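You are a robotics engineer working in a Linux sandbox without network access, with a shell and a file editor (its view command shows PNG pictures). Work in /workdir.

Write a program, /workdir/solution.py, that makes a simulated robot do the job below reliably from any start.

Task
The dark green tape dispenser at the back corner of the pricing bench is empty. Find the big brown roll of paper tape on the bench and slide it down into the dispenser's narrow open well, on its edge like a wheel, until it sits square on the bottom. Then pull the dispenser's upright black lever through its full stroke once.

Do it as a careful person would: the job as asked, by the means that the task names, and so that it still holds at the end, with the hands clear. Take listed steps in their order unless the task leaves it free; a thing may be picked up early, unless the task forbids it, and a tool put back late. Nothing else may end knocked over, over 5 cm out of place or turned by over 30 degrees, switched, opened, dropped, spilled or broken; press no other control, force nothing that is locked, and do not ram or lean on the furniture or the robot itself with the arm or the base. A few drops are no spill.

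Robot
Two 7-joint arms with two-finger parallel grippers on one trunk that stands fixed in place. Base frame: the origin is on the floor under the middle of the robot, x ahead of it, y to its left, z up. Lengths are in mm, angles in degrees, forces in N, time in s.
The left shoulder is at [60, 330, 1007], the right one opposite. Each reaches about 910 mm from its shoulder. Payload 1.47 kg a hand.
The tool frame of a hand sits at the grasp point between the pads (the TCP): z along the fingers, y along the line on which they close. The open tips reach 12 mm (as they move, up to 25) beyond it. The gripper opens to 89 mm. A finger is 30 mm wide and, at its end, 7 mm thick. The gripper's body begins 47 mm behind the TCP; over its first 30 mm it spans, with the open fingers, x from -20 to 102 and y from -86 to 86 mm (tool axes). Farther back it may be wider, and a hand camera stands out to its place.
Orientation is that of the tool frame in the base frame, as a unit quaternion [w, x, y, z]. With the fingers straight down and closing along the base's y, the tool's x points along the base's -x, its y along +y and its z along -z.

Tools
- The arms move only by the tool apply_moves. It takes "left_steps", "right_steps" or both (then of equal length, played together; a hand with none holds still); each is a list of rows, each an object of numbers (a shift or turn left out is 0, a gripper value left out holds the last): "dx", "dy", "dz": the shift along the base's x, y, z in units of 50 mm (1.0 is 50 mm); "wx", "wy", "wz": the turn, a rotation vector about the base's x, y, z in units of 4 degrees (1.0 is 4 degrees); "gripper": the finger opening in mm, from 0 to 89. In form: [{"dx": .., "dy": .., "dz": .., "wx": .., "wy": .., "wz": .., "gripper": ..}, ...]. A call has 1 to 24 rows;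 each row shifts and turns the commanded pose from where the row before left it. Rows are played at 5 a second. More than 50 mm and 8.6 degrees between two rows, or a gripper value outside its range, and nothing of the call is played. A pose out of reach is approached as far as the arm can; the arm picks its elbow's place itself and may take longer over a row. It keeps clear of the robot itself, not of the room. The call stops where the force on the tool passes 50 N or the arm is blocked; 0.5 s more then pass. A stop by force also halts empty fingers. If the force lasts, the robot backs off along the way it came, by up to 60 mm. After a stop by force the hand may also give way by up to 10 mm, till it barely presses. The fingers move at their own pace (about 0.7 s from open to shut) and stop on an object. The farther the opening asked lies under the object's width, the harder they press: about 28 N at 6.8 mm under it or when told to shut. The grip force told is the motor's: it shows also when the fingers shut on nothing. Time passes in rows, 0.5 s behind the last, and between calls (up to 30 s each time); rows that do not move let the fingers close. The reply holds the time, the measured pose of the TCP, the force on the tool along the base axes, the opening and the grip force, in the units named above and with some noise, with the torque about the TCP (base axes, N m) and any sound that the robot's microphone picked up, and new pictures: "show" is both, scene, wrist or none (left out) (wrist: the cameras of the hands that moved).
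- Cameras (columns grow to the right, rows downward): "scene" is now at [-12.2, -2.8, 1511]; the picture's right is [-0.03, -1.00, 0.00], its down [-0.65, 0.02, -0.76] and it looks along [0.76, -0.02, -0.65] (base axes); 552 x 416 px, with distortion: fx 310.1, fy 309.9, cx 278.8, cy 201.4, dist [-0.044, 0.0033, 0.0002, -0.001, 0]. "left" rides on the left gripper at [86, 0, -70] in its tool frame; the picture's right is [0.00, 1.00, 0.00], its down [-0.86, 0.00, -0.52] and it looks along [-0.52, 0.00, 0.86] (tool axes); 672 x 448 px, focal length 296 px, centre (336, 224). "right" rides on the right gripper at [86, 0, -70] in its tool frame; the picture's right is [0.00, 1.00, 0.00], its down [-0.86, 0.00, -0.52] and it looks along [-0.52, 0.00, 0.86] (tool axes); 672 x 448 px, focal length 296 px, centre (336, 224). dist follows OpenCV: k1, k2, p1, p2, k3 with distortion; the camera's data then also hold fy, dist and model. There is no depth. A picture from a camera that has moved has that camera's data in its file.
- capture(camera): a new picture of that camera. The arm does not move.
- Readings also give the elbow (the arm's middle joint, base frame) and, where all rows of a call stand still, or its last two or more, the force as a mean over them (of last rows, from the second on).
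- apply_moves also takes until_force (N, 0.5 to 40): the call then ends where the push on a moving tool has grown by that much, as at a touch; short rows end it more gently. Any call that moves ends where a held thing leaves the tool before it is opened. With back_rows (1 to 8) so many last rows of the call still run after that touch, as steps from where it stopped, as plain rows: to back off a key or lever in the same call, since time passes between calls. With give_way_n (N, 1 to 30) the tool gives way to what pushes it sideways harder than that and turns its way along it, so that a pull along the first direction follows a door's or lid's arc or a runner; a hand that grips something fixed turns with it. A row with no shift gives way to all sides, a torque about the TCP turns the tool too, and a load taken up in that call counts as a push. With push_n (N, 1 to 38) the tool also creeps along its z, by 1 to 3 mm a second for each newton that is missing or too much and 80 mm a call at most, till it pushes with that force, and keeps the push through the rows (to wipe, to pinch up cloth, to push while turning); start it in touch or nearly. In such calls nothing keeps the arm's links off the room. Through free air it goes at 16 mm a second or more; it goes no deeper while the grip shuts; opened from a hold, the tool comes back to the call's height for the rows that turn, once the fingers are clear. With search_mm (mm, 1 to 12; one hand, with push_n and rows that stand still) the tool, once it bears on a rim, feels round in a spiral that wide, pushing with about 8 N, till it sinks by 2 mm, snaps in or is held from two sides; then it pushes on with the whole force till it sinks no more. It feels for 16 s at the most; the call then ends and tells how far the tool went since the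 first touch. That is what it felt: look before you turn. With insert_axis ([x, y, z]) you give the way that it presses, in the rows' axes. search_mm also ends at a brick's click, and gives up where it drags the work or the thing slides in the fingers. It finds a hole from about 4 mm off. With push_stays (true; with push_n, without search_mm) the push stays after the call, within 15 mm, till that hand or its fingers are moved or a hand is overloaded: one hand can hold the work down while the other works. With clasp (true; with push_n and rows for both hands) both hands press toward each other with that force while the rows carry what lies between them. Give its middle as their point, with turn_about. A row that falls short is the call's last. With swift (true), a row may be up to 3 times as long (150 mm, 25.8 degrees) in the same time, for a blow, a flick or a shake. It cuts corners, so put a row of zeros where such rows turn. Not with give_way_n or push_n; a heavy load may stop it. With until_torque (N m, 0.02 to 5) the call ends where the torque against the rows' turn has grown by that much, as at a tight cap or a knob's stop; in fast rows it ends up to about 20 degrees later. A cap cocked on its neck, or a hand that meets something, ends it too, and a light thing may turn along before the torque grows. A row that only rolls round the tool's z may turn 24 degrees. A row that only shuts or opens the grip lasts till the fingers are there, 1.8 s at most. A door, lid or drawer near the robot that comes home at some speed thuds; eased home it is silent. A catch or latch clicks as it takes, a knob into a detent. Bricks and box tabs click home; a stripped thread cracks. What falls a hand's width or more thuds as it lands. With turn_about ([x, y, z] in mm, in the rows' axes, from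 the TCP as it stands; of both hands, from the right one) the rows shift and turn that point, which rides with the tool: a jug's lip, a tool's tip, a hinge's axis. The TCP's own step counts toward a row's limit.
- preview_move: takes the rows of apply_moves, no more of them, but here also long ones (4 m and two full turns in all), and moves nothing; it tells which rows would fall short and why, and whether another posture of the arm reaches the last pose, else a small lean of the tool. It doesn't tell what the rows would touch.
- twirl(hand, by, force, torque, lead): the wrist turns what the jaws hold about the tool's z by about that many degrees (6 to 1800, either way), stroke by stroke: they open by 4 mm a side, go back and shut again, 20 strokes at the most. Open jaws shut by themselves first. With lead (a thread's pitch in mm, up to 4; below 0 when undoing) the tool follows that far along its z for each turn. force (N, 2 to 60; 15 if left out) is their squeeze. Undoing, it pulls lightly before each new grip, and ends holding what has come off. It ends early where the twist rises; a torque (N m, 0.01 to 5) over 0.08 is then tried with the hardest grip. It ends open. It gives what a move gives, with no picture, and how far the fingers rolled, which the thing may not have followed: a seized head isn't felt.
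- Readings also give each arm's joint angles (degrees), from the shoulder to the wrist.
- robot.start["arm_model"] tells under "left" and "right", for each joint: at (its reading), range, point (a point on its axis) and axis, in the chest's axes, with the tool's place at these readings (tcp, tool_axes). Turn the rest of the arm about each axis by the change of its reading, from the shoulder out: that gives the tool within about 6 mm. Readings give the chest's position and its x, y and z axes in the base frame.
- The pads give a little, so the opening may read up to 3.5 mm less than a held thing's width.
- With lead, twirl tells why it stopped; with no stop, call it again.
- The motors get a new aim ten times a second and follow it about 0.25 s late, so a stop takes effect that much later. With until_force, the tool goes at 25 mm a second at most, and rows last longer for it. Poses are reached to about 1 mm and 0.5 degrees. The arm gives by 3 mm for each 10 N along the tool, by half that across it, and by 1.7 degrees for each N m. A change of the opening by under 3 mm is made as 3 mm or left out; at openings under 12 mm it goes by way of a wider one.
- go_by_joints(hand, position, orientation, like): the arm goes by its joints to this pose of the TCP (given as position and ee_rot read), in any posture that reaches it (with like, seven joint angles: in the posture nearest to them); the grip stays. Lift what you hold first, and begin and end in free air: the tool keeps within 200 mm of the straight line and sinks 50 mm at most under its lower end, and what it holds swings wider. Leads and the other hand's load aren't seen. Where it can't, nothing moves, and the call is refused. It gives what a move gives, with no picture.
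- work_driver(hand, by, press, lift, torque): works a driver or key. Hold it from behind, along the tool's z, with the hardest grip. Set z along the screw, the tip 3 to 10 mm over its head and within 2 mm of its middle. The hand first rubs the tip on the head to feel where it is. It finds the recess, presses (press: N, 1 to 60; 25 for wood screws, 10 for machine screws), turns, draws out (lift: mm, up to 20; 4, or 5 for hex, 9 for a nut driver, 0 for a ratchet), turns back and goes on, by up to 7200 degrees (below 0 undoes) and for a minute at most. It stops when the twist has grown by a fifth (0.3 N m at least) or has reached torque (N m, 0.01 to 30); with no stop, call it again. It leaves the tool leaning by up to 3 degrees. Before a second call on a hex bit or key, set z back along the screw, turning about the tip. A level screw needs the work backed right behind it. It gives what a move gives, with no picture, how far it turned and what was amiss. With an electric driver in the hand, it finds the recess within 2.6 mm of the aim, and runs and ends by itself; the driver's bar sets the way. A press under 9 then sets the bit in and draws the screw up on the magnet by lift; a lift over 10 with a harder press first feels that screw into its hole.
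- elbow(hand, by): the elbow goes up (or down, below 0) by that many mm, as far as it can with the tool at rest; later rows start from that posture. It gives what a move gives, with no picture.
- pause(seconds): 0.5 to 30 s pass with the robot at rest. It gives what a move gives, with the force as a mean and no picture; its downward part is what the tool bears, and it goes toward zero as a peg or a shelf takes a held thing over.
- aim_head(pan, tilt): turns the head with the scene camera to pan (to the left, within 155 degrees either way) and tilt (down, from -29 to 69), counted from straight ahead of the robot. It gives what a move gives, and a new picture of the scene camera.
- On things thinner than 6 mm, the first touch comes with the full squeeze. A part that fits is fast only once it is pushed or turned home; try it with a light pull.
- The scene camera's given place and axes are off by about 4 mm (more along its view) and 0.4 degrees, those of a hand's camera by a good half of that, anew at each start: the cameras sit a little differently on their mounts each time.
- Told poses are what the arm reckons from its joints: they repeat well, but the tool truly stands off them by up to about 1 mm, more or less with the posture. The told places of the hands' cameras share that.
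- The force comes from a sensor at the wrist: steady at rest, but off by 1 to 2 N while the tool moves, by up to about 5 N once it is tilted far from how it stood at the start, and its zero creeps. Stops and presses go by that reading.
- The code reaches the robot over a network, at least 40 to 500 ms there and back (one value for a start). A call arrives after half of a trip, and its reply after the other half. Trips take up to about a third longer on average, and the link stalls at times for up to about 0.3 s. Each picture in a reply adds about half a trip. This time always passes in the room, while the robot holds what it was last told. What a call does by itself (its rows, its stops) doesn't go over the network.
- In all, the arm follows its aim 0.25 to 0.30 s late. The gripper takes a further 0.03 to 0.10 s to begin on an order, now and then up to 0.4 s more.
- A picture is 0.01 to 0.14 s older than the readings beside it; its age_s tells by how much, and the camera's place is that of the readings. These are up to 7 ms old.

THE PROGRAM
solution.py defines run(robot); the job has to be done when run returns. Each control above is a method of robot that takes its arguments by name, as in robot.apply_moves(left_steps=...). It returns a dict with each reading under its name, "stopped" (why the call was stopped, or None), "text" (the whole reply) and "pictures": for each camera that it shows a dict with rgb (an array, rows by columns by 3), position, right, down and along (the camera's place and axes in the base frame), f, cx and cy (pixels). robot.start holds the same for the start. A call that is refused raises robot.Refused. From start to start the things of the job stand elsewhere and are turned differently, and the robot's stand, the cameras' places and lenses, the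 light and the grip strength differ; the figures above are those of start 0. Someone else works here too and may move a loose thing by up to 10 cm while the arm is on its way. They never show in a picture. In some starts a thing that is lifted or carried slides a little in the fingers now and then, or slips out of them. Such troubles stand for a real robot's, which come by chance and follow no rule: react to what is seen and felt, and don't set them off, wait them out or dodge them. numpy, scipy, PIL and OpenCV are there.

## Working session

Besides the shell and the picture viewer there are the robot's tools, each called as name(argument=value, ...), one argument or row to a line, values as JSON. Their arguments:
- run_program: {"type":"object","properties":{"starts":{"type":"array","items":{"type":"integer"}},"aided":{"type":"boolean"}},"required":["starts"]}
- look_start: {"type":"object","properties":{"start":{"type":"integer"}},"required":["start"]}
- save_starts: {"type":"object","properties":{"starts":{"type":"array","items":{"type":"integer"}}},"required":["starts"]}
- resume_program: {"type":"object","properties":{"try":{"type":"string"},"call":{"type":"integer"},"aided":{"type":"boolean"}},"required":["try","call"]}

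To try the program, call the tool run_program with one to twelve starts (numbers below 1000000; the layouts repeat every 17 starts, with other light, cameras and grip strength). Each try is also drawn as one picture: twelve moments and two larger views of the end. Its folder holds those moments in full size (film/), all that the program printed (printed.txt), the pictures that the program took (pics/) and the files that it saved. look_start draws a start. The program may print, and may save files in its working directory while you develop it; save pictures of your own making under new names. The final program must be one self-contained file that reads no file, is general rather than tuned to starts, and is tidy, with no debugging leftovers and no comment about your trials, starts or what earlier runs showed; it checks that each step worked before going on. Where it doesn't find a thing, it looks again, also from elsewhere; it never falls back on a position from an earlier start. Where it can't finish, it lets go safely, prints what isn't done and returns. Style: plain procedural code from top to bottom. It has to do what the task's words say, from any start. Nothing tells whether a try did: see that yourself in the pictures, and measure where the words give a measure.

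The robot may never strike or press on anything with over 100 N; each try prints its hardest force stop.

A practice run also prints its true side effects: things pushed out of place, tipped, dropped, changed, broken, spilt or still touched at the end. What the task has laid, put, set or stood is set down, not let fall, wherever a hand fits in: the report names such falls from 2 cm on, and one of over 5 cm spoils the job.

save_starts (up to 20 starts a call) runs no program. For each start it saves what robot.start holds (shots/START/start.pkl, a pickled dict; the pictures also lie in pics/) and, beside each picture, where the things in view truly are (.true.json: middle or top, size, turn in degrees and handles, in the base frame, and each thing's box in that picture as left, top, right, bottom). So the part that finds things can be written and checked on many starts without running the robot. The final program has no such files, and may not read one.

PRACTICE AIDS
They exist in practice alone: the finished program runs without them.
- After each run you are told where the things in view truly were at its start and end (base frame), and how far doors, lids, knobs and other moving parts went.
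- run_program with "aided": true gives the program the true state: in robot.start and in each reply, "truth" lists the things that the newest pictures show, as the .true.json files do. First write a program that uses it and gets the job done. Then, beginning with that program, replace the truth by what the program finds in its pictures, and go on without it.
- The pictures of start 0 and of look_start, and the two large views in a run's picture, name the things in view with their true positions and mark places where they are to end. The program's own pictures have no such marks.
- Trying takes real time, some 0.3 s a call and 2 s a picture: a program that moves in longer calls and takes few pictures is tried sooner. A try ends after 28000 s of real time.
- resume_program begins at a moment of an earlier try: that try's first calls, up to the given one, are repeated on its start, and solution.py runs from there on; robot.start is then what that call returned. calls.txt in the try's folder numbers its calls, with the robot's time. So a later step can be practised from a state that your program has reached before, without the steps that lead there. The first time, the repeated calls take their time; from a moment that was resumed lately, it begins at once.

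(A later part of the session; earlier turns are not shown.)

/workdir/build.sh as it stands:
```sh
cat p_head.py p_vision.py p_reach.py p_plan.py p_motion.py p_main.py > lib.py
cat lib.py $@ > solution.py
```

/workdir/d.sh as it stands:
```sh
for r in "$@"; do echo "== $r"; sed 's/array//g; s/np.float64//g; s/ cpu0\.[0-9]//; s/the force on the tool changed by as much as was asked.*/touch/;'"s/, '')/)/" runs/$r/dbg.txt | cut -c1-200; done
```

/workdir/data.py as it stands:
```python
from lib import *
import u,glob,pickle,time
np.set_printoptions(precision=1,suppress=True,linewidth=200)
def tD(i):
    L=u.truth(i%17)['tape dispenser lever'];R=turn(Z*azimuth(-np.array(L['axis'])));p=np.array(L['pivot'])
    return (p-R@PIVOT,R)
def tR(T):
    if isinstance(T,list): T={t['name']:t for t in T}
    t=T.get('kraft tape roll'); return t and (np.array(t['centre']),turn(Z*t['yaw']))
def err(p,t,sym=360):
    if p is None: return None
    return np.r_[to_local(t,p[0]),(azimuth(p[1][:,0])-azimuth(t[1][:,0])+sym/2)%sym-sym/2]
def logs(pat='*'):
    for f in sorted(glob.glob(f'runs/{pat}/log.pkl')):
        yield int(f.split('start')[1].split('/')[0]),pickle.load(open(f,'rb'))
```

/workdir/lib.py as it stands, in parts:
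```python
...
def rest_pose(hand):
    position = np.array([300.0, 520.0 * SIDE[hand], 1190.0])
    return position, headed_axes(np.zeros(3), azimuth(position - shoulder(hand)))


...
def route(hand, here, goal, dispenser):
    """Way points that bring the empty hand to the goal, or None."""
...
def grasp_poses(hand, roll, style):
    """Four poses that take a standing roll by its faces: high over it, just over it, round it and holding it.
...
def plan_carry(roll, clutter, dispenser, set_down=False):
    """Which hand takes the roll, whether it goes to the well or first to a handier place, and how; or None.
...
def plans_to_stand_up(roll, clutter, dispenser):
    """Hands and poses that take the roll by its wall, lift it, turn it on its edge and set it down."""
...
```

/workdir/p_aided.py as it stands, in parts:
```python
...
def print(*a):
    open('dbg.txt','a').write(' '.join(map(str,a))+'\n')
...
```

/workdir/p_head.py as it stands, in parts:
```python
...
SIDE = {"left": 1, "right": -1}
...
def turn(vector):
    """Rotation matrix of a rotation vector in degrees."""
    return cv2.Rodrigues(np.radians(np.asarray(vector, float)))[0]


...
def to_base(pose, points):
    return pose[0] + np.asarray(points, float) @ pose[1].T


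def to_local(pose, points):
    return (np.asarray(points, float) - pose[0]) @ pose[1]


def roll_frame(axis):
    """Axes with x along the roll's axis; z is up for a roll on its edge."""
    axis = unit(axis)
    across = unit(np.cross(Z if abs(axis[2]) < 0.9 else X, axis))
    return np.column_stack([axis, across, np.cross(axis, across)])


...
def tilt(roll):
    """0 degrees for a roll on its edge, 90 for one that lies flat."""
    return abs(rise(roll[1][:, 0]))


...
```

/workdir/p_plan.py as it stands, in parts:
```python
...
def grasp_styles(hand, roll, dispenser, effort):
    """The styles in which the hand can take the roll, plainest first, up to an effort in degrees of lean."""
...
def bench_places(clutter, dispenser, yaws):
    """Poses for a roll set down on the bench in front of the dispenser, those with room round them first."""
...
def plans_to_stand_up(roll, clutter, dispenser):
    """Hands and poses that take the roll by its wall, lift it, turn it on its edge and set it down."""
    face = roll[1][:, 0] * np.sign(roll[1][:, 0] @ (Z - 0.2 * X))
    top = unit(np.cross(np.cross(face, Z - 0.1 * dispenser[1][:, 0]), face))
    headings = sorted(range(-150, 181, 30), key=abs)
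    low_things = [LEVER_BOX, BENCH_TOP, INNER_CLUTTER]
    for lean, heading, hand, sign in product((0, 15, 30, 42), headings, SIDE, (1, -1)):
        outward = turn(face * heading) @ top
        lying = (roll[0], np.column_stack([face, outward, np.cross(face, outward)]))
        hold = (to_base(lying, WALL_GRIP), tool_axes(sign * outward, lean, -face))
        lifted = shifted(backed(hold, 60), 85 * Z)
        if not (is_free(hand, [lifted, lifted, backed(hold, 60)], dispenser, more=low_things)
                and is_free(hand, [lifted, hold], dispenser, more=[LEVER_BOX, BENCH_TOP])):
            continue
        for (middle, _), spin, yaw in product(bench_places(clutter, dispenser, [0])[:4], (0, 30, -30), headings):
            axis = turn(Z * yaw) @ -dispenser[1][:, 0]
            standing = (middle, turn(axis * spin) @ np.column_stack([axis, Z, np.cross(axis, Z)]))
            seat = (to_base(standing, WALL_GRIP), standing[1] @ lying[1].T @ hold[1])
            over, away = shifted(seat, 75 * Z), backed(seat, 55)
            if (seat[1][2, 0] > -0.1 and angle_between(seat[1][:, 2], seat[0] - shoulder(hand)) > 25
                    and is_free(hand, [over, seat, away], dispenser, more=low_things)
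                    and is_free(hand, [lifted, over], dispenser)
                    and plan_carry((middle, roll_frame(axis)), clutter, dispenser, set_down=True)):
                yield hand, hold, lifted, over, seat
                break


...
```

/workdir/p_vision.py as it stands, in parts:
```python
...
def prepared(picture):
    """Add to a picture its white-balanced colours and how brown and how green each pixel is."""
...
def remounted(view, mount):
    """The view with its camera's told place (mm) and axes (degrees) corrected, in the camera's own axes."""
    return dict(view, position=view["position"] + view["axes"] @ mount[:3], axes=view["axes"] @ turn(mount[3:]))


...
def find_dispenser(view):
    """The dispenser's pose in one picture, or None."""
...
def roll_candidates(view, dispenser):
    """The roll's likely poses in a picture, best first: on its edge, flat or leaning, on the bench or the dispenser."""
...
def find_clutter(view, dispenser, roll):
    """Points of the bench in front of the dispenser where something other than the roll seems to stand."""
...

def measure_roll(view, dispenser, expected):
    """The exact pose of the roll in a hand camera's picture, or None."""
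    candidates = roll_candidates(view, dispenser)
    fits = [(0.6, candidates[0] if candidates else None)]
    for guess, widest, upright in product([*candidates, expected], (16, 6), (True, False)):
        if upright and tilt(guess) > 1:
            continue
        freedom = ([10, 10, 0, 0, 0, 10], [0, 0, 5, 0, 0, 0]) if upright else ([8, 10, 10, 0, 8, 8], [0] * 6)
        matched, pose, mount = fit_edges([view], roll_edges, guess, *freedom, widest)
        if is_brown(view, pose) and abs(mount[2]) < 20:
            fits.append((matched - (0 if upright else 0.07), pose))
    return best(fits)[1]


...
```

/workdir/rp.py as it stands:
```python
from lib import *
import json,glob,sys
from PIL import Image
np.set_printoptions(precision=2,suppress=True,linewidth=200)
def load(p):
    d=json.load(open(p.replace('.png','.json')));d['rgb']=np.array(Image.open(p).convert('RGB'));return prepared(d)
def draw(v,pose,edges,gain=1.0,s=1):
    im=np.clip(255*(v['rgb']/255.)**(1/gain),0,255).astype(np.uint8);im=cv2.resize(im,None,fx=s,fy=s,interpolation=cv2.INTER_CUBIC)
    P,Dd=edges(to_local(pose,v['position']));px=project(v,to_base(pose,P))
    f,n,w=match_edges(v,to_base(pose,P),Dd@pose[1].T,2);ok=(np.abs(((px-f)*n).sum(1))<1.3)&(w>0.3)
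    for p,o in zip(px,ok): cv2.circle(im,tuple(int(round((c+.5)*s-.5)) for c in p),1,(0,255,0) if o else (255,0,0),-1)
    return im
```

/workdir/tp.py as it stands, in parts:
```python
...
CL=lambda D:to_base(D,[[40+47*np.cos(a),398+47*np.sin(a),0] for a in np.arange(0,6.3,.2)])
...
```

```bash
cd /workdir && cat > t12.py <<'E'
from data import *
import sys,re
from multiprocessing import Pool
def job(f):
    L=pickle.load(open(f,'rb'));out=[];M={};D=None
    for line in open(f.replace('log.pkl','dbg.txt')):
        if ' survey ' in line: M[line.split()[2]]=np.array(re.findall(r'\[([^\]]*)\]',line)[-1].split(),float)
    for k,l in enumerate(L):
        T=[t for t in l['truth'] or [] if 'kraft' in t['name']]
        if not T: continue
        t=tR(l['truth']);t0=time.time()
        if l['cam']=='scene':
            v=prepared(l['pic']);D=D or find_dispenser(v)
            if k==0: continue
            r=(roll_candidates(v,D,) or [None])[0]
        elif l.get('tag')=='measure_roll':
            v=remounted(prepared(l['pic']),M.get(l['cam'],np.zeros(6)));r=measure_roll(v,*l['args'])
        else: continue
        out.append((f.split('/')[1],k,l['cam'],r and round(np.linalg.norm(r[0]-t[0]),1),r and round(tilt(r)),t[0][2],round(time.time()-t0,1)))
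    return out
with Pool(2) as P: R=sum(P.map(job,sorted(sum((glob.glob(f'runs/{a}/log.pkl') for a in sys.argv[1:]),[]))),[])
print(len(R),np.mean([r[-1] for r in R]))
for r in R:
    if r[3] is None or r[3]>(22 if r[2]=='scene' else 7) or (r[4]>0 and r[5]>900) or (r[5]<880 and r[4]<86): print(*r[:-1],end='; ')
E
time python t12.py '007*' '008*' '009*' '010*' '013*'
```

```text
254 0.7948818897637796
007_start25 11 left 4.0 1 924.0; 007_start9 4 left 6.0 1 911.0; 008_start33 6 scene 23.0 90 888.0; 008_start33 7 scene 23.1 90 888.0; 008_start33 8 scene 23.7 90 888.0; 008_start33 22 scene 23.6 90 888.0; 009_start24 4 scene 51.1 0 875.0; 009_start24 5 left 7.3 90 875.0; 009_start34 9 left 7.4 68 897.0; 009_start34 10 left 7.5 68 897.0; 009_start34 11 left 7.3 68 897.0; 009_start34 12 left 7.9 67 897.0; 009_start34 13 left 7.6 68 897.0; 009_start50 4 scene 43.1 0 890.0; 010_start84 2 left 7.7 0 912.0; 010_start84 12 right None None 912.0; 
real	2m1.521s
user	3m28.858s
sys	0m5.745s
```

```bash
cd /workdir && python tp.py | cut -c1-150 | grep -v "lW(0, 0) tilt0"; cat > tp5.py <<'E'
from tp import *
from multiprocessing import Pool
from collections import Counter
def job(a):
    i,ang,az,q=a;D=tD(i);fr=turn(Z*az)@turn(-Y*ang)
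    roll=(to_base(D,[*q,fr[2]@[25,0,62]]),D[1]@fr);t0=time.time()
    p=plan_carry(roll,CL(D),D) if ang<30 else None
    if not p:
        s=next(plans_to_stand_up(roll,CL(D),D),None)
        if s: return a,'wall'+('' if route(s[0],rest_pose(s[0]),s[2],D) else 'NOROUTE'),time.time()-t0
        p=plan_carry(roll,CL(D),D) if 30<=ang<55 else None
    return a,p and 'face'+('' if route(p[0],rest_pose(p[0]),grasp_poses(p[0],roll,p[2])[0],D) else 'NOROUTE'),time.time()-t0
if __name__=='__main__':
  with Pool(2) as P: R=P.map(job,list(product((0,1,2,7,16),(12,25,40,60),range(0,360,60),([-30,400],[30,500]))),4)
  print(Counter((r[0][1],r[1]) for r in R),max(r[2] for r in R))
  print([(*r[0][:3],r[0][3][0],r[1]) for r in R if r[1] not in('face','wall')])
E
time python tp5.py
```

```text
0 ['rW(20, 0) tilt1 [20, 25, 5, 0, 0, 0, 0] sv3'] 0.1 ('right', (-1, 30))
2 ['lB(50, 0) tilt1 [50, 55, 35, 30] at [-70. 370.] -20', 'rW(30, 0) tilt1 [30, 35, 25, 10, 0, 0, 0] sv3'] 1.0 ('left', (-1, 30))
4 ['lB(0, 0) tilt0 [0, 0, 0, 0] at [-50. 370.] 0', 'rW(0, 0) tilt0 [0, 0, 0, 0, 0, 0, 0] sv3'] 0.3 ('right', (-1, 30))
7 ['lB(0, 0) tilt0 [0, 0, 0, 0] at [-50. 370.] 0', 'rW(30, 0) tilt4 [30, 35, 33, 30, 15, 0, 0] sv3'] 0.4 ('right', (-1, 30))
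9 ['lB(0, 0) tilt1 [0, 5, 0, 0] at [-50. 370.] 0', 'rW(0, 0) tilt0 [0, 0, 5, 0, 0, 0, 0] sv3'] 0.3 ('right', (-1, 30))
10 ['lB(0, 0) tilt2 [0, 5, 0, 0] at [-50. 370.] 0', 'rW(0, 0) tilt0 [0, 0, 5, 0, 0, 0, 0] sv3'] 0.3 ('right', (-1, 30))
11 ['lB(-10, 0) tilt1 [10, 20, 10, 10] at [-70. 370.] -20', 'rW(20, 0) tilt1 [20, 30, 20, 5, 0, 0, 0] sv3'] 0.6 ('left', (-1, 30))
16 ['lB(-10, -17) tilt0 [20, 20, 10, 10] at [-70. 370.] -20', 'rW(20, 0) tilt1 [20, 30, 20, 5, 0, 0, 0] sv3'] 1.9 ('left', (-1, 30))
Counter({(60, 'wall'): 51, (12, 'face'): 50, (25, 'face'): 50, (40, 'wall'): 47, (60, None): 9, (40, None): 8, (12, None): 6, (25, 'wall'): 5, (40, 'face'): 5, (25, None): 4, (12, 'wall'): 3, (12, 'faceNOROUTE'): 1, (25, 'faceNOROUTE'): 1}) 9.491500854492188
[(2, 12, 0, -30, None), (2, 12, 0, 30, None), (2, 12, 60, 30, None), (2, 12, 120, 30, None), (2, 12, 300, 30, None), (2, 25, 0, 30, None), (2, 25, 60, 30, None), (2, 25, 120, 30, None), (2, 25, 300, 30, None), (2, 40, 0, -30, None), (2, 40, 0, 30, None), (2, 40, 60, -30, None), (2, 40, 60, 30, None), (2, 40, 120, 30, None), (2, 40, 300, 30, None), (2, 60, 0, -30, None), (2, 60, 0, 30, None), (2, 60, 60, -30, None), (2, 60, 60, 30, None), (2, 60, 120, 30, None), (2, 60, 240, 30, None), (2, 60, 300, 30, None), (7, 12, 180, 30, 'faceNOROUTE'), (7, 25, 180, 30, 'faceNOROUTE'), (16, 12, 60, 30, None), (16, 40, 0, 30, None), (16, 40, 60, 30, None), (16, 60, 0, 30, None), (16, 60, 60, 30, None)]
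real	1m38.792s
user	3m13.947s
sys	0m0.098s
```

```bash
cd /workdir && grep capture runs/016_start77709/calls.txt | head -7 | tr '\n' ';'; sh build.sh p_dev.py
```

```text
6 15.9 s capture;9 19.0 s capture;13 30.0 s capture;16 33.2 s capture;26 51.9 s capture;29 58.6 s capture;32 63.0 s capture;
```

resume_program(
  try="016_start77709",
  call=25,
  aided=true,
)

```text
start 77709: the program ran to its end; ended at 295 s after 103 calls; force stops 0; side effects: tape roll on the floor; picture: runs/017_start77709/film.png
truly, at the start (base frame, mm): kraft tape roll middle [868.0, 178.0, 912.0], turned 125.0 degrees; tape dispenser lever middle [562.0, -156.0, 1040.0], turned to -0.0 degrees (shut 0.0, open 60.0)
truly, at the end (base frame, mm): kraft tape roll middle [759.0, 359.0, 25.0], turned -29.0 degrees; tape dispenser roll well top [557.0, -256.0, 862.0], turned 135.0 degrees; tape dispenser lever middle [562.0, -156.0, 1040.0], turned to -0.0 degrees (shut 0.0, open 60.0)
truly, parts that move: tape dispenser lever turns from 0 (shut) to 60 (open) degrees: -0 at the start, -0 to -0 on the way, -0 at the end; pricing bench fourth bay top drawer slides from 0 (shut) to 336 (open) mm: 0 at the start, 0 to 0 on the way, 0 at the end; tub sealer power switch turns from -25 (shut) to 25 (open) degrees: -25 at the start, -25 to -25 on the way, -25 at the end; tub sealer press lever turns from 0 (shut) to 35 (open) degrees: -0 at the start, -0 to -0 on the way, -0 at the end; tub sealer carriage slides from 0 (shut) to 120 (open) mm: 0 at the start, 0 to 0 on the way, 0 at the end; thermometer read key slides from 0 (shut) to 3 (open) mm: -0 at the start, -0 to -0 on the way, -0 at the end
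The roll slipped out of the fingers; looking for it.
Not done: loading the roll and pulling the lever (the roll was not found at a place where a hand can take it).
```

```bash
cd /workdir && sh d.sh $(ls runs | tail -1) | cut -c1-150
```

```text
== 017_start77709
62.8 locate_dispenser (([ 560.3, -255.6,  850. ]), (134.9)) err [2.2 3.6 0. ]
65.8 roll_candidates (([817.6,  48.2, 912. ]), (15.0)) true (([812.,  39., 914.]), 142.0, 40) cpu1.2
65.8 plan_carry left False (60, 0) cpu15.1
89.1 measure_roll (([813. ,  41.3, 915.9]), (141.7), 39) true (([812.,  39., 914.]), 142.0, 40)
89.1 take_roll False 88.8 0.0
89.1 plan_carry None cpu2.5
89.1 plan_carry None cpu2.4
89.1 plan_carry left False (50, 11) cpu7.0
109.0 measure_roll (([809.8,  42. , 913.2]), (141.9), 39) true (([812.,  39., 914.]), 142.0, 40) cpu1.0
120.8 grip True 28.0
129.6 lower True [-0.4 -0.6  1.2] [0.0, -0.7, -0.8] 27.5 [5.6, 49.1, -2.5, 77.7, 125.3, 53.8, -47.6]
137.6 stand_roll_up left hold [826.5  31.7 963.1] [ 0.6 -0.5 -0.6] seat [-87. 490. 109.] [1. 0. 0.] cpu1.1
145.0 roll_candidates (([871.1, 136.4, 912. ]), (136.0)) true (([870., 133., 911.]), 135.0, 7) cpu1.3
145.0 plan_carry left False (-30, -24) cpu2.4
158.4 measure_roll (([871., 132., 912.]), (134.6)) true (([870., 133., 911.]), 135.0, 7)
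162.8 measure_roll (([871., 132., 912.]), (134.7)) true (([870., 133., 911.]), 135.0, 7)
173.7 take_roll True 49.6 28.2 cpu1.4
   ! 177.2 left [798.3, 112.8, 1038.0] [-0.1, -0.1, -0.5] 0.0 ['heard: thud', 'stopped in row 14 (left hand): the held thing left the tool; the comman
177.2 carry_roll False 0.0
183.8 measure_roll None true (([759., 359.,  25.]), -29.0, 90)
183.8 sits_in_well False
195.2 roll_candidates None true (([759., 359.,  25.]), -29.0, 90)
199.1 roll_candidates (([1147.9, -324.7,  912. ]), (57.0)) true (([759., 359.,  25.]), -29.0, 90) cpu1.0
199.1 plan_carry None cpu4.0
207.2 roll_candidates None true (([759., 359.,  25.]), -29.0, 90)
245.4 roll_candidates None true (([759., 359.,  25.]), -29.0, 90) cpu1.0
249.4 roll_candidates None true (([759., 359.,  25.]), -29.0, 90) cpu1.0
253.6 roll_candidates None true (([759., 359.,  25.]), -29.0, 90) cpu1.0
257.5 roll_candidates None true (([759., 359.,  25.]), -29.0, 90) cpu1.1
261.6 roll_candidates None true (([759., 359.,  25.]), -29.0, 90)
```

```bash
cd /workdir && python - <<'E'
def rep(f,a,b):
    s=open(f).read();assert s.count(a)==1,(f,a,s.count(a));open(f,'w').write(s.replace(a,b))
rep('p_plan.py','bench_places(clutter, dispenser, [0])[:4]','bench_places(clutter, dispenser, [0])')
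rep('p_plan.py','and plan_carry((middle, roll_frame(axis)), clutter, dispenser, set_down=True)):','and any(grasp_styles(taker, standing, dispenser, 50) for taker in SIDE)):')
E
sh build.sh p_dev.py; cat > t20.py <<'E'
from rp import *
import time
R='runs/017_start77709/pics/'
sc=sorted(p for p in glob.glob(R+'*scene.png'));L=__import__('pickle').load(open('runs/017_start77709/log.pkl','rb'))
v=prepared(L[1]['pic']);D=find_dispenser(v);C=find_clutter(v,D,roll_candidates(v,D)[0]);roll=L[2]['out']
t=time.time()
for P in islice(plans_to_stand_up(roll,C,D),2): print(P[0],to_local(D,P[4][0]),P[4][1][:,2]@D[1],time.time()-t)
E
python t20.py
```

```text
left [-76.47 438.15 102.7 ] [ 0.87 -0.5   0.  ] 0.4255037307739258
left [-76.47 438.15 102.7 ] [ 0.87 -0.5  -0.  ] 0.9999780654907227
```

resume_program(
  try="016_start77709",
  call=25,
  aided=true,
)

```text
start 77709: the program ran to its end; ended at 318 s after 126 calls; force stops 0; side effects: none; picture: runs/018_start77709/film.png
truly, at the start (base frame, mm): kraft tape roll middle [868.0, 178.0, 912.0], turned 125.0 degrees; tape dispenser lever middle [562.0, -156.0, 1040.0], turned to -0.0 degrees (shut 0.0, open 60.0)
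truly, at the end (base frame, mm): kraft tape roll middle [557.0, -257.0, 924.0], turned 135.0 degrees; tape dispenser lever middle [562.0, -156.0, 1040.0], turned to -0.0 degrees (shut 0.0, open 60.0)
truly, parts that move: tape dispenser lever turns from 0 (shut) to 60 (open) degrees: -0 at the start, -0 to 60 on the way, -0 at the end; tub sealer press lever turns from 0 (shut) to 35 (open) degrees: -0 at the start, -0 to -0 on the way, -0 at the end; tub sealer power switch turns from -25 (shut) to 25 (open) degrees: -25 at the start, -25 to -25 on the way, -25 at the end; thermometer read key slides from 0 (shut) to 3 (open) mm: -0 at the start, -0 to -0 on the way, -0 at the end; tub sealer carriage slides from 0 (shut) to 120 (open) mm: 0 at the start, 0 to 0 on the way, 0 at the end
The roll slipped out of the fingers; looking for it.
Done: the roll sits in the well and the lever went through its stroke once.
```

```bash
cd /workdir && sh d.sh $(ls runs | tail -1) | grep -v -E 'measure_slide|take_roll' | cut -c1-130
```

```text
== 018_start77709
62.8 locate_dispenser (([ 560.2, -255.7,  850. ]), (135.0)) err [2.2 3.5 0. ]
65.9 roll_candidates (([816.2,  47. , 912. ]), (15.0)) true (([812.,  39., 914.]), 142.0, 40) cpu1.5
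65.9 plan_carry left False (50, 0) cpu8.8
82.4 measure_roll (([813.1,  40.9, 915.6]), (141.8), 39) true (([812.,  39., 914.]), 142.0, 40)
90.0 measure_roll (([809.9,  41.9, 913.2]), (142.0), 39) true (([812.,  39., 914.]), 142.0, 40) cpu1.2
102.3 grip True 28.0
114.7 lower True [-1.1  1.3  0.8] [0.1, -0.3, -0.5] 28.0 [-2.2, 65.3, 4.8, 52.9, 93.6, 75.1, -59.3]
126.9 stand_roll_up left hold [826.6  31.3 962.7] [ 0.6 -0.5 -0.6] seat [-76.5 438.1 102.7] [ 0.9 -0.5 -0. ] cpu1.3
134.2 roll_candidates (([854.3, 105.3, 912. ]), (107.0)) true (([851., 102., 912.]), 105.0, 21) cpu1.3
134.2 plan_carry left False (-40, 0) cpu1.0
146.0 measure_roll (([852.4,  99.8, 912. ]), (105.1)) true (([851., 102., 912.]), 105.0, 21)
149.8 measure_roll (([848.7,  99. , 913.2]), (105.1)) true (([851., 102., 912.]), 105.0, 21) cpu1.5
168.8 lower True [-1.  -0.6  1.5] [0.5, 0.0, -2.0] 49.9 [48.7, 50.0, -36.0, 62.9, 4.0, 53.3, -128.6]
170.0 carry_roll True 49.9
176.7 measure_roll (([777.4,  55.9, 912. ]), (115.2)) true (([776.,  58., 912.]), 115.0, 7)
176.7 sits_in_well False
176.7 plan_carry right True (30, 0)
199.8 survey right (([ 556.7, -257.8,  849.9]), (134.8)) err [ 1.2 -0.5 -0.1] [ 1.4  0.4 -0.8 -0.1  0.  -0.1] cpu1.6
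207.9 measure_roll (([777.2,  56.2, 911.9]), (114.9)) true (([776.,  58., 912.]), 115.0, 7)
212.3 measure_roll (([777.1,  56.1, 911.9]), (115.0)) true (([776.,  58., 912.]), 115.0, 7)
   ! 221.9 right [751.7, 34.9, 1041.1] [-0.2, -0.1, 0.0] 0.0 ['stopped in row 6 (right hand): the held thing left the tool; the co
221.9 carry_roll False 0.0
228.6 measure_roll (([779.1,  60.9, 911.9]), (119.0)) true (([778.,  63., 911.]), 119.0, 7)
228.6 sits_in_well False
228.6 plan_carry right True (30, 0)
232.8 measure_roll (([779. ,  61. , 911.9]), (119.0)) true (([778.,  63., 911.]), 119.0, 7)
237.2 measure_roll (([778.9,  61.3, 911.9]), (119.0)) true (([778.,  63., 911.]), 119.0, 7)
261.4 lower True [ 0.8 -0.1 -0.3] [-0.1, -0.2, -2.5] 49.6 [-9.6, 6.6, 18.6, 109.3, -2.2, 64.4, -35.0]
262.5 carry_roll True 49.6
269.3 measure_roll (([ 556.7, -259. ,  923.9]), (134.8)) true (([ 557., -257.,  924.]), 135.0, 38)
269.3 sits_in_well True
269.3 plan_lever left (-1, 30)
309.4 stroke_lever 52.1/7 53.0/6 54.2/6 54.8/6 56.0/7 57.0/6 57.8/8 58.9/8 59.5/7 60.3/9 60.3/12
```

```bash
cd /workdir && cat build.sh && sh build.sh && wc -l solution.py && awk 'length>120' solution.py | head; python -m pyflakes solution.py 2>&1 | head; sed -n 1,330p solution.py
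```

```text
cat p_head.py p_vision.py p_reach.py p_plan.py p_motion.py p_main.py > lib.py
cat lib.py $@ > solution.py
1043 solution.py
python3.13: No module named pyflakes
"""Load the paper tape roll into the dispenser's well and pull the dispenser's lever once.

A pose is (position, rotation matrix) in the base frame. The dispenser's frame has its origin on the
bench under the middle of the well: x across the well, away from the lever; y toward the dispenser's front.
A roll's frame has its origin in the roll's middle and x along its axis.
"""
from itertools import islice, product

import cv2
import numpy as np
from scipy.ndimage import map_coordinates
from scipy.spatial.transform import Rotation

X, Y, Z = np.eye(3)
BENCH_Z = 850.0
ROLL_R, CORE_R, ROLL_HALF = 62.0, 38.0, 25.0
GRIP_R = 44.0                                   # from the roll's middle to the grasp point
WALL_GRIP = [17.0, 47.0, 0.0]                   # the grasp point on the roll's wall, from the roll's middle
FLOOR_H, RIM_H, HOUSING_H = 12.0, 85.0, 130.0   # heights over the bench
SEAT = (FLOOR_H + ROLL_R) * Z                   # the middle of the seated roll
BODY = np.array([[[-55, -72, 0], [55, 73, RIM_H]],
                 [[-55, 73, 0], [55, 168, HOUSING_H]],
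                 [[-45, 168, 0], [45, 287.5, 46.5]]])
PIVOT = np.array([-67.0, 88.0, 80.0])
LEVER_REST, LEVER_STROKE = -6.8, 60.0           # degrees from upright, toward the front
LEVER_GRIP_R, LEVER_WIDTH = 145.0, 26.0
LEVER_BOX = [[-80, 55, 70], [-54, 92, 250]]
NEIGHBOURS = [[[140, -110, 0], [900, 60, 290]],        # the tub sealer's post and the machines behind it
              [[195, 60, 0], [900, 250, 335]],         # the tub sealer's raised arm
              [[135, 60, 0], [900, 270, 80]]]          # the tub sealer's base
CLUTTER = [[-120, -110, 0], [900, 735, 60]]            # room that loose things on the bench may take
INNER_CLUTTER = [[-10, -110, 0], [900, 735, 60]]       # the same without the strip along the bench's edge
BENCH_TOP = [[-120, -110, -850], [900, 735, 12]]
ROLL_ROOM = [[-120, -110, 0], [900, 735, 2 * ROLL_R]]  # room in which the roll may stand
SIDE = {"left": 1, "right": -1}
UPPER_ARM, FOREARM, WRIST_OFFSET, HAND_LENGTH = 297.7, 351.1, 76.0, 246.7
FINGER_BALLS = np.array([[0, 2, 2, 14], [0, 10, -25, 18], [0, 20, -60, 25]], float)     # from the pad's face
HAND_BALLS = np.array([[0, 30, -110, 45], [0, -30, -110, 45], [86, 0, -68, 27], [55, 0, -125, 20],
                       [0, 0, -175, 55], [0, 0, -250, 65]], float)


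class Trouble(Exception):
    """A step that cannot be carried out."""


# ---------------------------------------------------------------- geometry

def unit(v):
    return v / max(np.linalg.norm(v), 1e-9)


def turn(vector):
    """Rotation matrix of a rotation vector in degrees."""
    return cv2.Rodrigues(np.radians(np.asarray(vector, float)))[0]


def azimuth(v):
    return np.degrees(np.arctan2(v[1], v[0]))


def angle_between(a, b):
    return np.degrees(np.arccos(np.clip(unit(a) @ unit(b), -1, 1)))


def wrap(angle):
    return (angle + 180) % 360 - 180


def to_base(pose, points):
    return pose[0] + np.asarray(points, float) @ pose[1].T


def to_local(pose, points):
    return (np.asarray(points, float) - pose[0]) @ pose[1]


def roll_frame(axis):
    """Axes with x along the roll's axis; z is up for a roll on its edge."""
    axis = unit(axis)
    across = unit(np.cross(Z if abs(axis[2]) < 0.9 else X, axis))
    return np.column_stack([axis, across, np.cross(axis, across)])


def shifted(pose, shift):
    return pose[0] + shift, pose[1]


def box_distances(points, boxes):
    """The distance of each point from each box."""
    boxes, points = np.asarray(boxes, float), points[:, None]
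    return np.linalg.norm(np.maximum(np.maximum(boxes[:, 0] - points, points - boxes[:, 1]), 0), axis=2)


def rise(v):
    return 90 - angle_between(v, Z)


def tilt(roll):
    """0 degrees for a roll on its edge, 90 for one that lies flat."""
    return abs(rise(roll[1][:, 0]))


def same_place(roll, other, distance, angle):
    """Whether two roll poses agree within a distance and an angle between their axes."""
    return (roll is not None and np.linalg.norm(roll[0] - other[0]) < distance
            and abs(roll[1][:, 0] @ other[1][:, 0]) > np.cos(np.radians(angle)))


# ---------------------------------------------------------------- seeing

def ramp(value, low, high):
    return np.clip((value - low) / (high - low), 0, 1)


def best(entries):
    """The entry whose first item, its score, is highest."""
    return max(entries, key=lambda entry: entry[0])


def prepared(picture):
    """Add to a picture its white-balanced colours and how brown and how green each pixel is."""
    rgb = cv2.GaussianBlur(picture["rgb"].astype(np.float32), (0, 0), 0.7)
    bright, dim = rgb.max(axis=2), rgb.min(axis=2)
    pale = (dim > 0.68 * bright) & (bright < 250)
    pale &= bright >= (np.percentile(bright[pale], 70) if pale.any() else 0)
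    white = np.median(rgb[pale], axis=0) if pale.any() else np.full(3, 200.0)
    colour = (rgb / np.maximum(white, 1)).astype(np.float32)
    red, green, blue = cv2.split(np.log(colour + 0.03))
    warmth, tint = red - blue, green - (red + blue) / 2
    brown = (ramp(colour[..., 0] - colour[..., 2], 0.06, 0.17) * ramp(warmth, 2.4, 1.9)
             * ramp(tint + 0.02 - 0.06 * warmth, -0.06, -0.02) * ramp(tint - 0.25 * warmth, 0.06, 0.0))
    tint = cv2.GaussianBlur(tint - 0.17 * warmth, (0, 0), 1.0)
    tint -= np.clip(np.median(tint), -0.012, 0.006)
    green = ramp(tint, 0.01, 0.03) * ramp(warmth, -0.08, -0.01) * ramp(warmth, 0.6, 0.45)
    axes = np.column_stack([picture["right"], picture["down"], picture["along"]])
    return dict(picture, position=np.array(picture["position"], float), axes=axes,
                colour=colour, brown=brown, green=green)


def remounted(view, mount):
    """The view with its camera's told place (mm) and axes (degrees) corrected, in the camera's own axes."""
    return dict(view, position=view["position"] + view["axes"] @ mount[:3], axes=view["axes"] @ turn(mount[3:]))


def project(view, points):
    """Pixels of base-frame points."""
    local = (points - view["position"]) @ view["axes"]
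    x, y = (np.clip(local[..., i] / np.maximum(local[..., 2], 1e-3), -2.5, 2.5) for i in (0, 1))
    if view.get("dist") is not None:
        k1, k2, p1, p2, k3 = view["dist"]
        r = x * x + y * y
        gain = 1 + r * (k1 + r * (k2 + r * k3))
        x, y = x * gain + 2 * p1 * x * y + p2 * (r + 2 * x * x), y * gain + p1 * (r + 2 * y * y) + 2 * p2 * x * y
    return np.stack([view["cx"] - 0.5 + view["f"] * x, view["cy"] - 0.5 + view.get("fy", view["f"]) * y], axis=-1)


def sample(image, pixels, outside=0.0):
    return map_coordinates(image, [pixels[..., 1], pixels[..., 0]], order=1, cval=outside)


def roll_outline(eye, grown=0.0):
    """Points on a roll's rims and flanks, their directions, and which are on its outline seen from the eyes."""
    ring = np.radians(np.arange(0, 360, 10))
    eye = eye[..., None, :]
    bearing = np.arctan2(eye[..., 2], eye[..., 1])
    half_seen = np.arccos(np.minimum((ROLL_R + grown) / np.hypot(eye[..., 1], eye[..., 2] + 1e-6), 1))
    across = np.linspace(-0.8, 0.8, 7)
    angle = np.concatenate([np.tile(ring, 2) + 0 * bearing, bearing + np.repeat([1, -1], 7) * half_seen], axis=-1)
    along = np.concatenate([np.repeat([1, -1], len(ring)), across, across]) * (ROLL_HALF + grown) + 0 * angle
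    on_rim = np.arange(angle.shape[-1]) < 2 * len(ring)
    points = np.stack([along, (ROLL_R + grown) * np.cos(angle), (ROLL_R + grown) * np.sin(angle)], axis=-1)
    directions = np.where(on_rim[:, None], np.stack([0 * angle, -np.sin(angle), np.cos(angle)], axis=-1), X)
    tread_seen = np.cos(angle - bearing) > np.cos(half_seen)
    face_seen = (eye[..., 0] - along) * along > 0
    return points, directions, np.where(on_rim, tread_seen ^ face_seen, half_seen > 0)


def roll_edges(eye):
    """Points on the roll's outline and on the rim of its core where a face is well seen, and their directions."""
    points, directions, on_outline = roll_outline(eye)
    facing = (eye[0] - points[:, 0]) * np.sign(points[:, 0]) > 0.4 * np.linalg.norm(eye)
    on_core = facing & (np.abs(points[:, 0]) == ROLL_HALF) & (np.arange(len(points)) % 2 == 0)
    core = points[on_core] * [1, CORE_R / ROLL_R, CORE_R / ROLL_R]
    return np.vstack([points[on_outline], core]), np.vstack([directions[on_outline], directions[on_core]])


def roll_scores(view, middles, frames, band):
    """For many roll poses: how much browner the picture is just inside the outline than just outside."""
    eyes = np.einsum("ni,nij->nj", view["position"] - middles, frames)
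    means = []
    for grown in (-band, band):
        points, _, on_outline = roll_outline(eyes, grown)
        brown = sample(view["brown"], project(view, middles[:, None] + points @ frames.transpose(0, 2, 1)))
        means.append((brown * on_outline).sum(axis=1) / np.maximum(on_outline.sum(axis=1), 1))
    return means[0] - means[1]


def is_brown(view, roll):
    return roll_scores(view, roll[0][None], roll[1][None], 4)[0] > 0.2


def hidden_by_dispenser(eye, points):
    """Which points (dispenser's frame) have the dispenser's body or lever between them and the eye."""
    boxes = np.array([*BODY, LEVER_BOX], float) + [[0.3], [-0.3]]
    cuts = (boxes[None] - points[:, None, None]) / (eye - points + 1e-6)[:, None, None]
    enter, leave = cuts.min(axis=2).max(axis=2), cuts.max(axis=2).min(axis=2)
    return ((enter < leave) & (leave > 0)).any(axis=1)


def dispenser_edges(eye):
    """Points on the dispenser's edges that the eye sees, and the edges' directions."""
    lines = [([-29, y, RIM_H], [29, y, RIM_H]) for y in (-66, 66)]
    lines += [([x, -66, RIM_H], [x, 66, RIM_H]) for x in (-29.5, 29.5)]
    for (x0, y0, _), (x1, y1, top) in BODY:
        lines += [([x, y0, z], [x, y1, z]) for x in (x0, x1) for z in (0, top)]
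    for box, end, foot in ((0, 0, 0), (1, 0, RIM_H), (1, 1, 0), (2, 1, 0)):
        (x0, _, _), (x1, _, top) = BODY[box]
        y = BODY[box, end, 1]
        lines += [([x0, y, top], [x1, y, top])] + [([x, y, foot], [x, y, top]) for x in (x0, x1)]
    points, directions = [], []
    for a, b in np.array(lines, float):
        for distance in np.arange(5, np.linalg.norm(b - a) - 4, 5 if a[2] == b[2] > 0 else 12):
            points.append(a + distance * unit(b - a))
            directions.append(unit(b - a))
    seen = ~hidden_by_dispenser(eye, np.array(points))
    return np.array(points)[seen], np.array(directions)[seen]


def dispenser_scores(view, origins, frames, band):
    """For many dispenser poses: how much greener the picture is on the dispenser than round it."""
    eyes = np.einsum("ni,nij->nj", view["position"] - origins, frames)
    points, areas = [], []
    for low, high in BODY:
        counts = np.ceil((high - low) / (12 + 2 * band)).astype(int)
        cell = (high - low) / counts
        for axis, end in ((0, 0), (0, 1), (1, 0), (1, 1), (2, 1)):
            ticks = [low[i] + cell[i] * (np.arange(counts[i]) + 0.5) for i in range(3)]
            ticks[axis] = [(low, high)[end][axis]]
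            normal = np.eye(3)[axis] * (2 * end - 1)
            face = np.stack(np.meshgrid(*ticks), axis=-1).reshape(-1, 3)
            off = (face + normal)[:, None]
            face = face[~((off > BODY[:, 0]) & (off < BODY[:, 1])).all(axis=2).any(axis=1)]
            points += list(face)
            areas += [normal * cell.prod() / cell[axis]] * len(face)
    points, areas = np.array(points), np.array(areas)
    sight = eyes[:, None] - points
    weights = np.maximum((sight * areas).sum(axis=2), 0) / np.linalg.norm(sight, axis=2)
    green = sample(view["green"], project(view, origins[:, None] + points @ frames.transpose(0, 2, 1)))
    around = [[x, y, top] for (_, y0, _), (half, y1, top) in BODY for x in (-half - 30, half + 30)
              for y in np.linspace(y0 + 15, y1 - 15, 3)]
    around += [[x, y, top] for x in (-35, 0, 35) for y, top in ((-100, RIM_H), (310, 50))]
    spill = [sample(view["green"], project(view, origins[:, None] + ring @ frames.transpose(0, 2, 1)))
             for ring in (np.array(around), np.array(around) * [1, 1, 0])]
    return (green * weights).sum(axis=1) / weights.sum(axis=1) - np.minimum(*spill).mean(axis=1)


def search(view, scores, places, frames, spacing, yaw_step):
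    """The best pose among these places and frames, refined by level shifts and turns; gives score and pose."""
    if len(places) == 0:
        return 0.0, None
    places, frames = np.repeat(places, len(frames), axis=0), np.tile(frames, (len(places), 1, 1))
    first = np.concatenate([scores(view, places[i:i + 2000], frames[i:i + 2000], 10)
                            for i in range(0, len(places), 2000)])
    steps = np.stack(np.meshgrid(*[[0, -1, 1]] * 3), axis=-1).reshape(-1, 3)
    found = []
    for index in np.argsort(-first)[:5]:
        place, frame = places[index], frames[index]
        for size, band in ((0.5, 8), (0.5, 7), (0.3, 5), (0.2, 4), (0.15, 3), (0.1, 3), (0.0, 4)):
            near = place + steps * [1, 1, 0] * size * spacing
            turned = np.array([turn(Z * step * size * yaw_step) @ frame for step in steps[:, 2]])
            values = scores(view, near, turned, band)
            place, frame = near[values.argmax()], turned[values.argmax()]
        found.append((values.max(), (place, frame)))
    return best(found)


def grid(xs, ys, z):
    return np.stack(np.meshgrid(xs, ys, [z]), axis=-1).reshape(-1, 3).astype(float)


def match_edges(view, points, directions, reach):
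    """Look across each projected model edge for the picture's edge; gives its pixel, normal and weight."""
    pixels = project(view, points)
    tangents = project(view, points + directions) - pixels
    tangents /= np.maximum(np.linalg.norm(tangents, axis=1, keepdims=True), 1e-9)
    normals = tangents[:, ::-1] * [1, -1]
    offsets = np.arange(-reach - 1, reach + 1.01, 0.5)
    strips = (pixels[:, None, None] + offsets[:, None, None] * normals[:, None, None]
              + np.arange(-2, 3)[:, None] * tangents[:, None, None])
    profile = np.stack([sample(view["colour"][..., c], strips, np.nan).mean(axis=2) for c in range(3)], axis=-1)
    slope = profile[:, 2:] - profile[:, :-2]
    grey = slope.mean(axis=2)
    strength = np.sqrt(grey ** 2 + 9 * ((slope - grey[..., None]) ** 2).sum(axis=2))
    in_picture = np.isfinite(strength).all(axis=1)
    strength = np.nan_to_num(strength)
    before, peak, after = strength[:, :-2], strength[:, 1:-1], strength[:, 2:]
    offsets = offsets[2:-2]
    merit = np.where((peak > before) & (peak >= after), peak, 0) * np.exp(-(offsets / reach) ** 2)
    at = np.arange(len(points)), merit.argmax(axis=1)
    fine = 0.25 * (after[at] - before[at]) / np.maximum(2 * peak[at] - before[at] - after[at], 1e-9)
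    found = pixels + (offsets[at[1]] + np.clip(fine, -0.5, 0.5))[:, None] * normals
    return found, normals, ramp(merit[at], 0.008, 0.04) * in_picture


def fit_edges(views, edges, pose, freedom, mount_freedom=(0,) * 6, widest=16):
    """Fit a model's edges to pictures of one camera. The freedoms are the expected errors of the pose (shift and
    turn in its own axes) and of the camera's mount. Gives the share of edges matched, the pose and the mount."""
    scale = np.concatenate([freedom, mount_freedom]).astype(float)
    free = np.eye(len(scale))[scale > 0] * scale

    def unpack(values):
        change = values @ free
        return (to_base(pose, change[:3]), pose[1] @ turn(change[3:6])), change[6:]

    def misses(values):
        place, mount = unpack(values)
        return np.concatenate([np.sum((project(remounted(view, mount), to_base(place, points)) - found) * normals, 1)
                               for view, points, found, normals, _ in matches])

    values = np.zeros(len(free))
    for reach in [pixels for pixels in (16, 12, 8, 6, 4, 3, 2, 2) if pixels <= widest]:
        place, mount = unpack(values)
        matches = []
        for view in views:
            points, directions = edges(to_local(place, view["position"]))
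            found = match_edges(remounted(view, mount), to_base(place, points), directions @ place[1].T, reach)
            matches.append((view, points, *found))
        strengths = np.concatenate([match[4] for match in matches])
        for _ in range(4):
            miss = misses(values)
```

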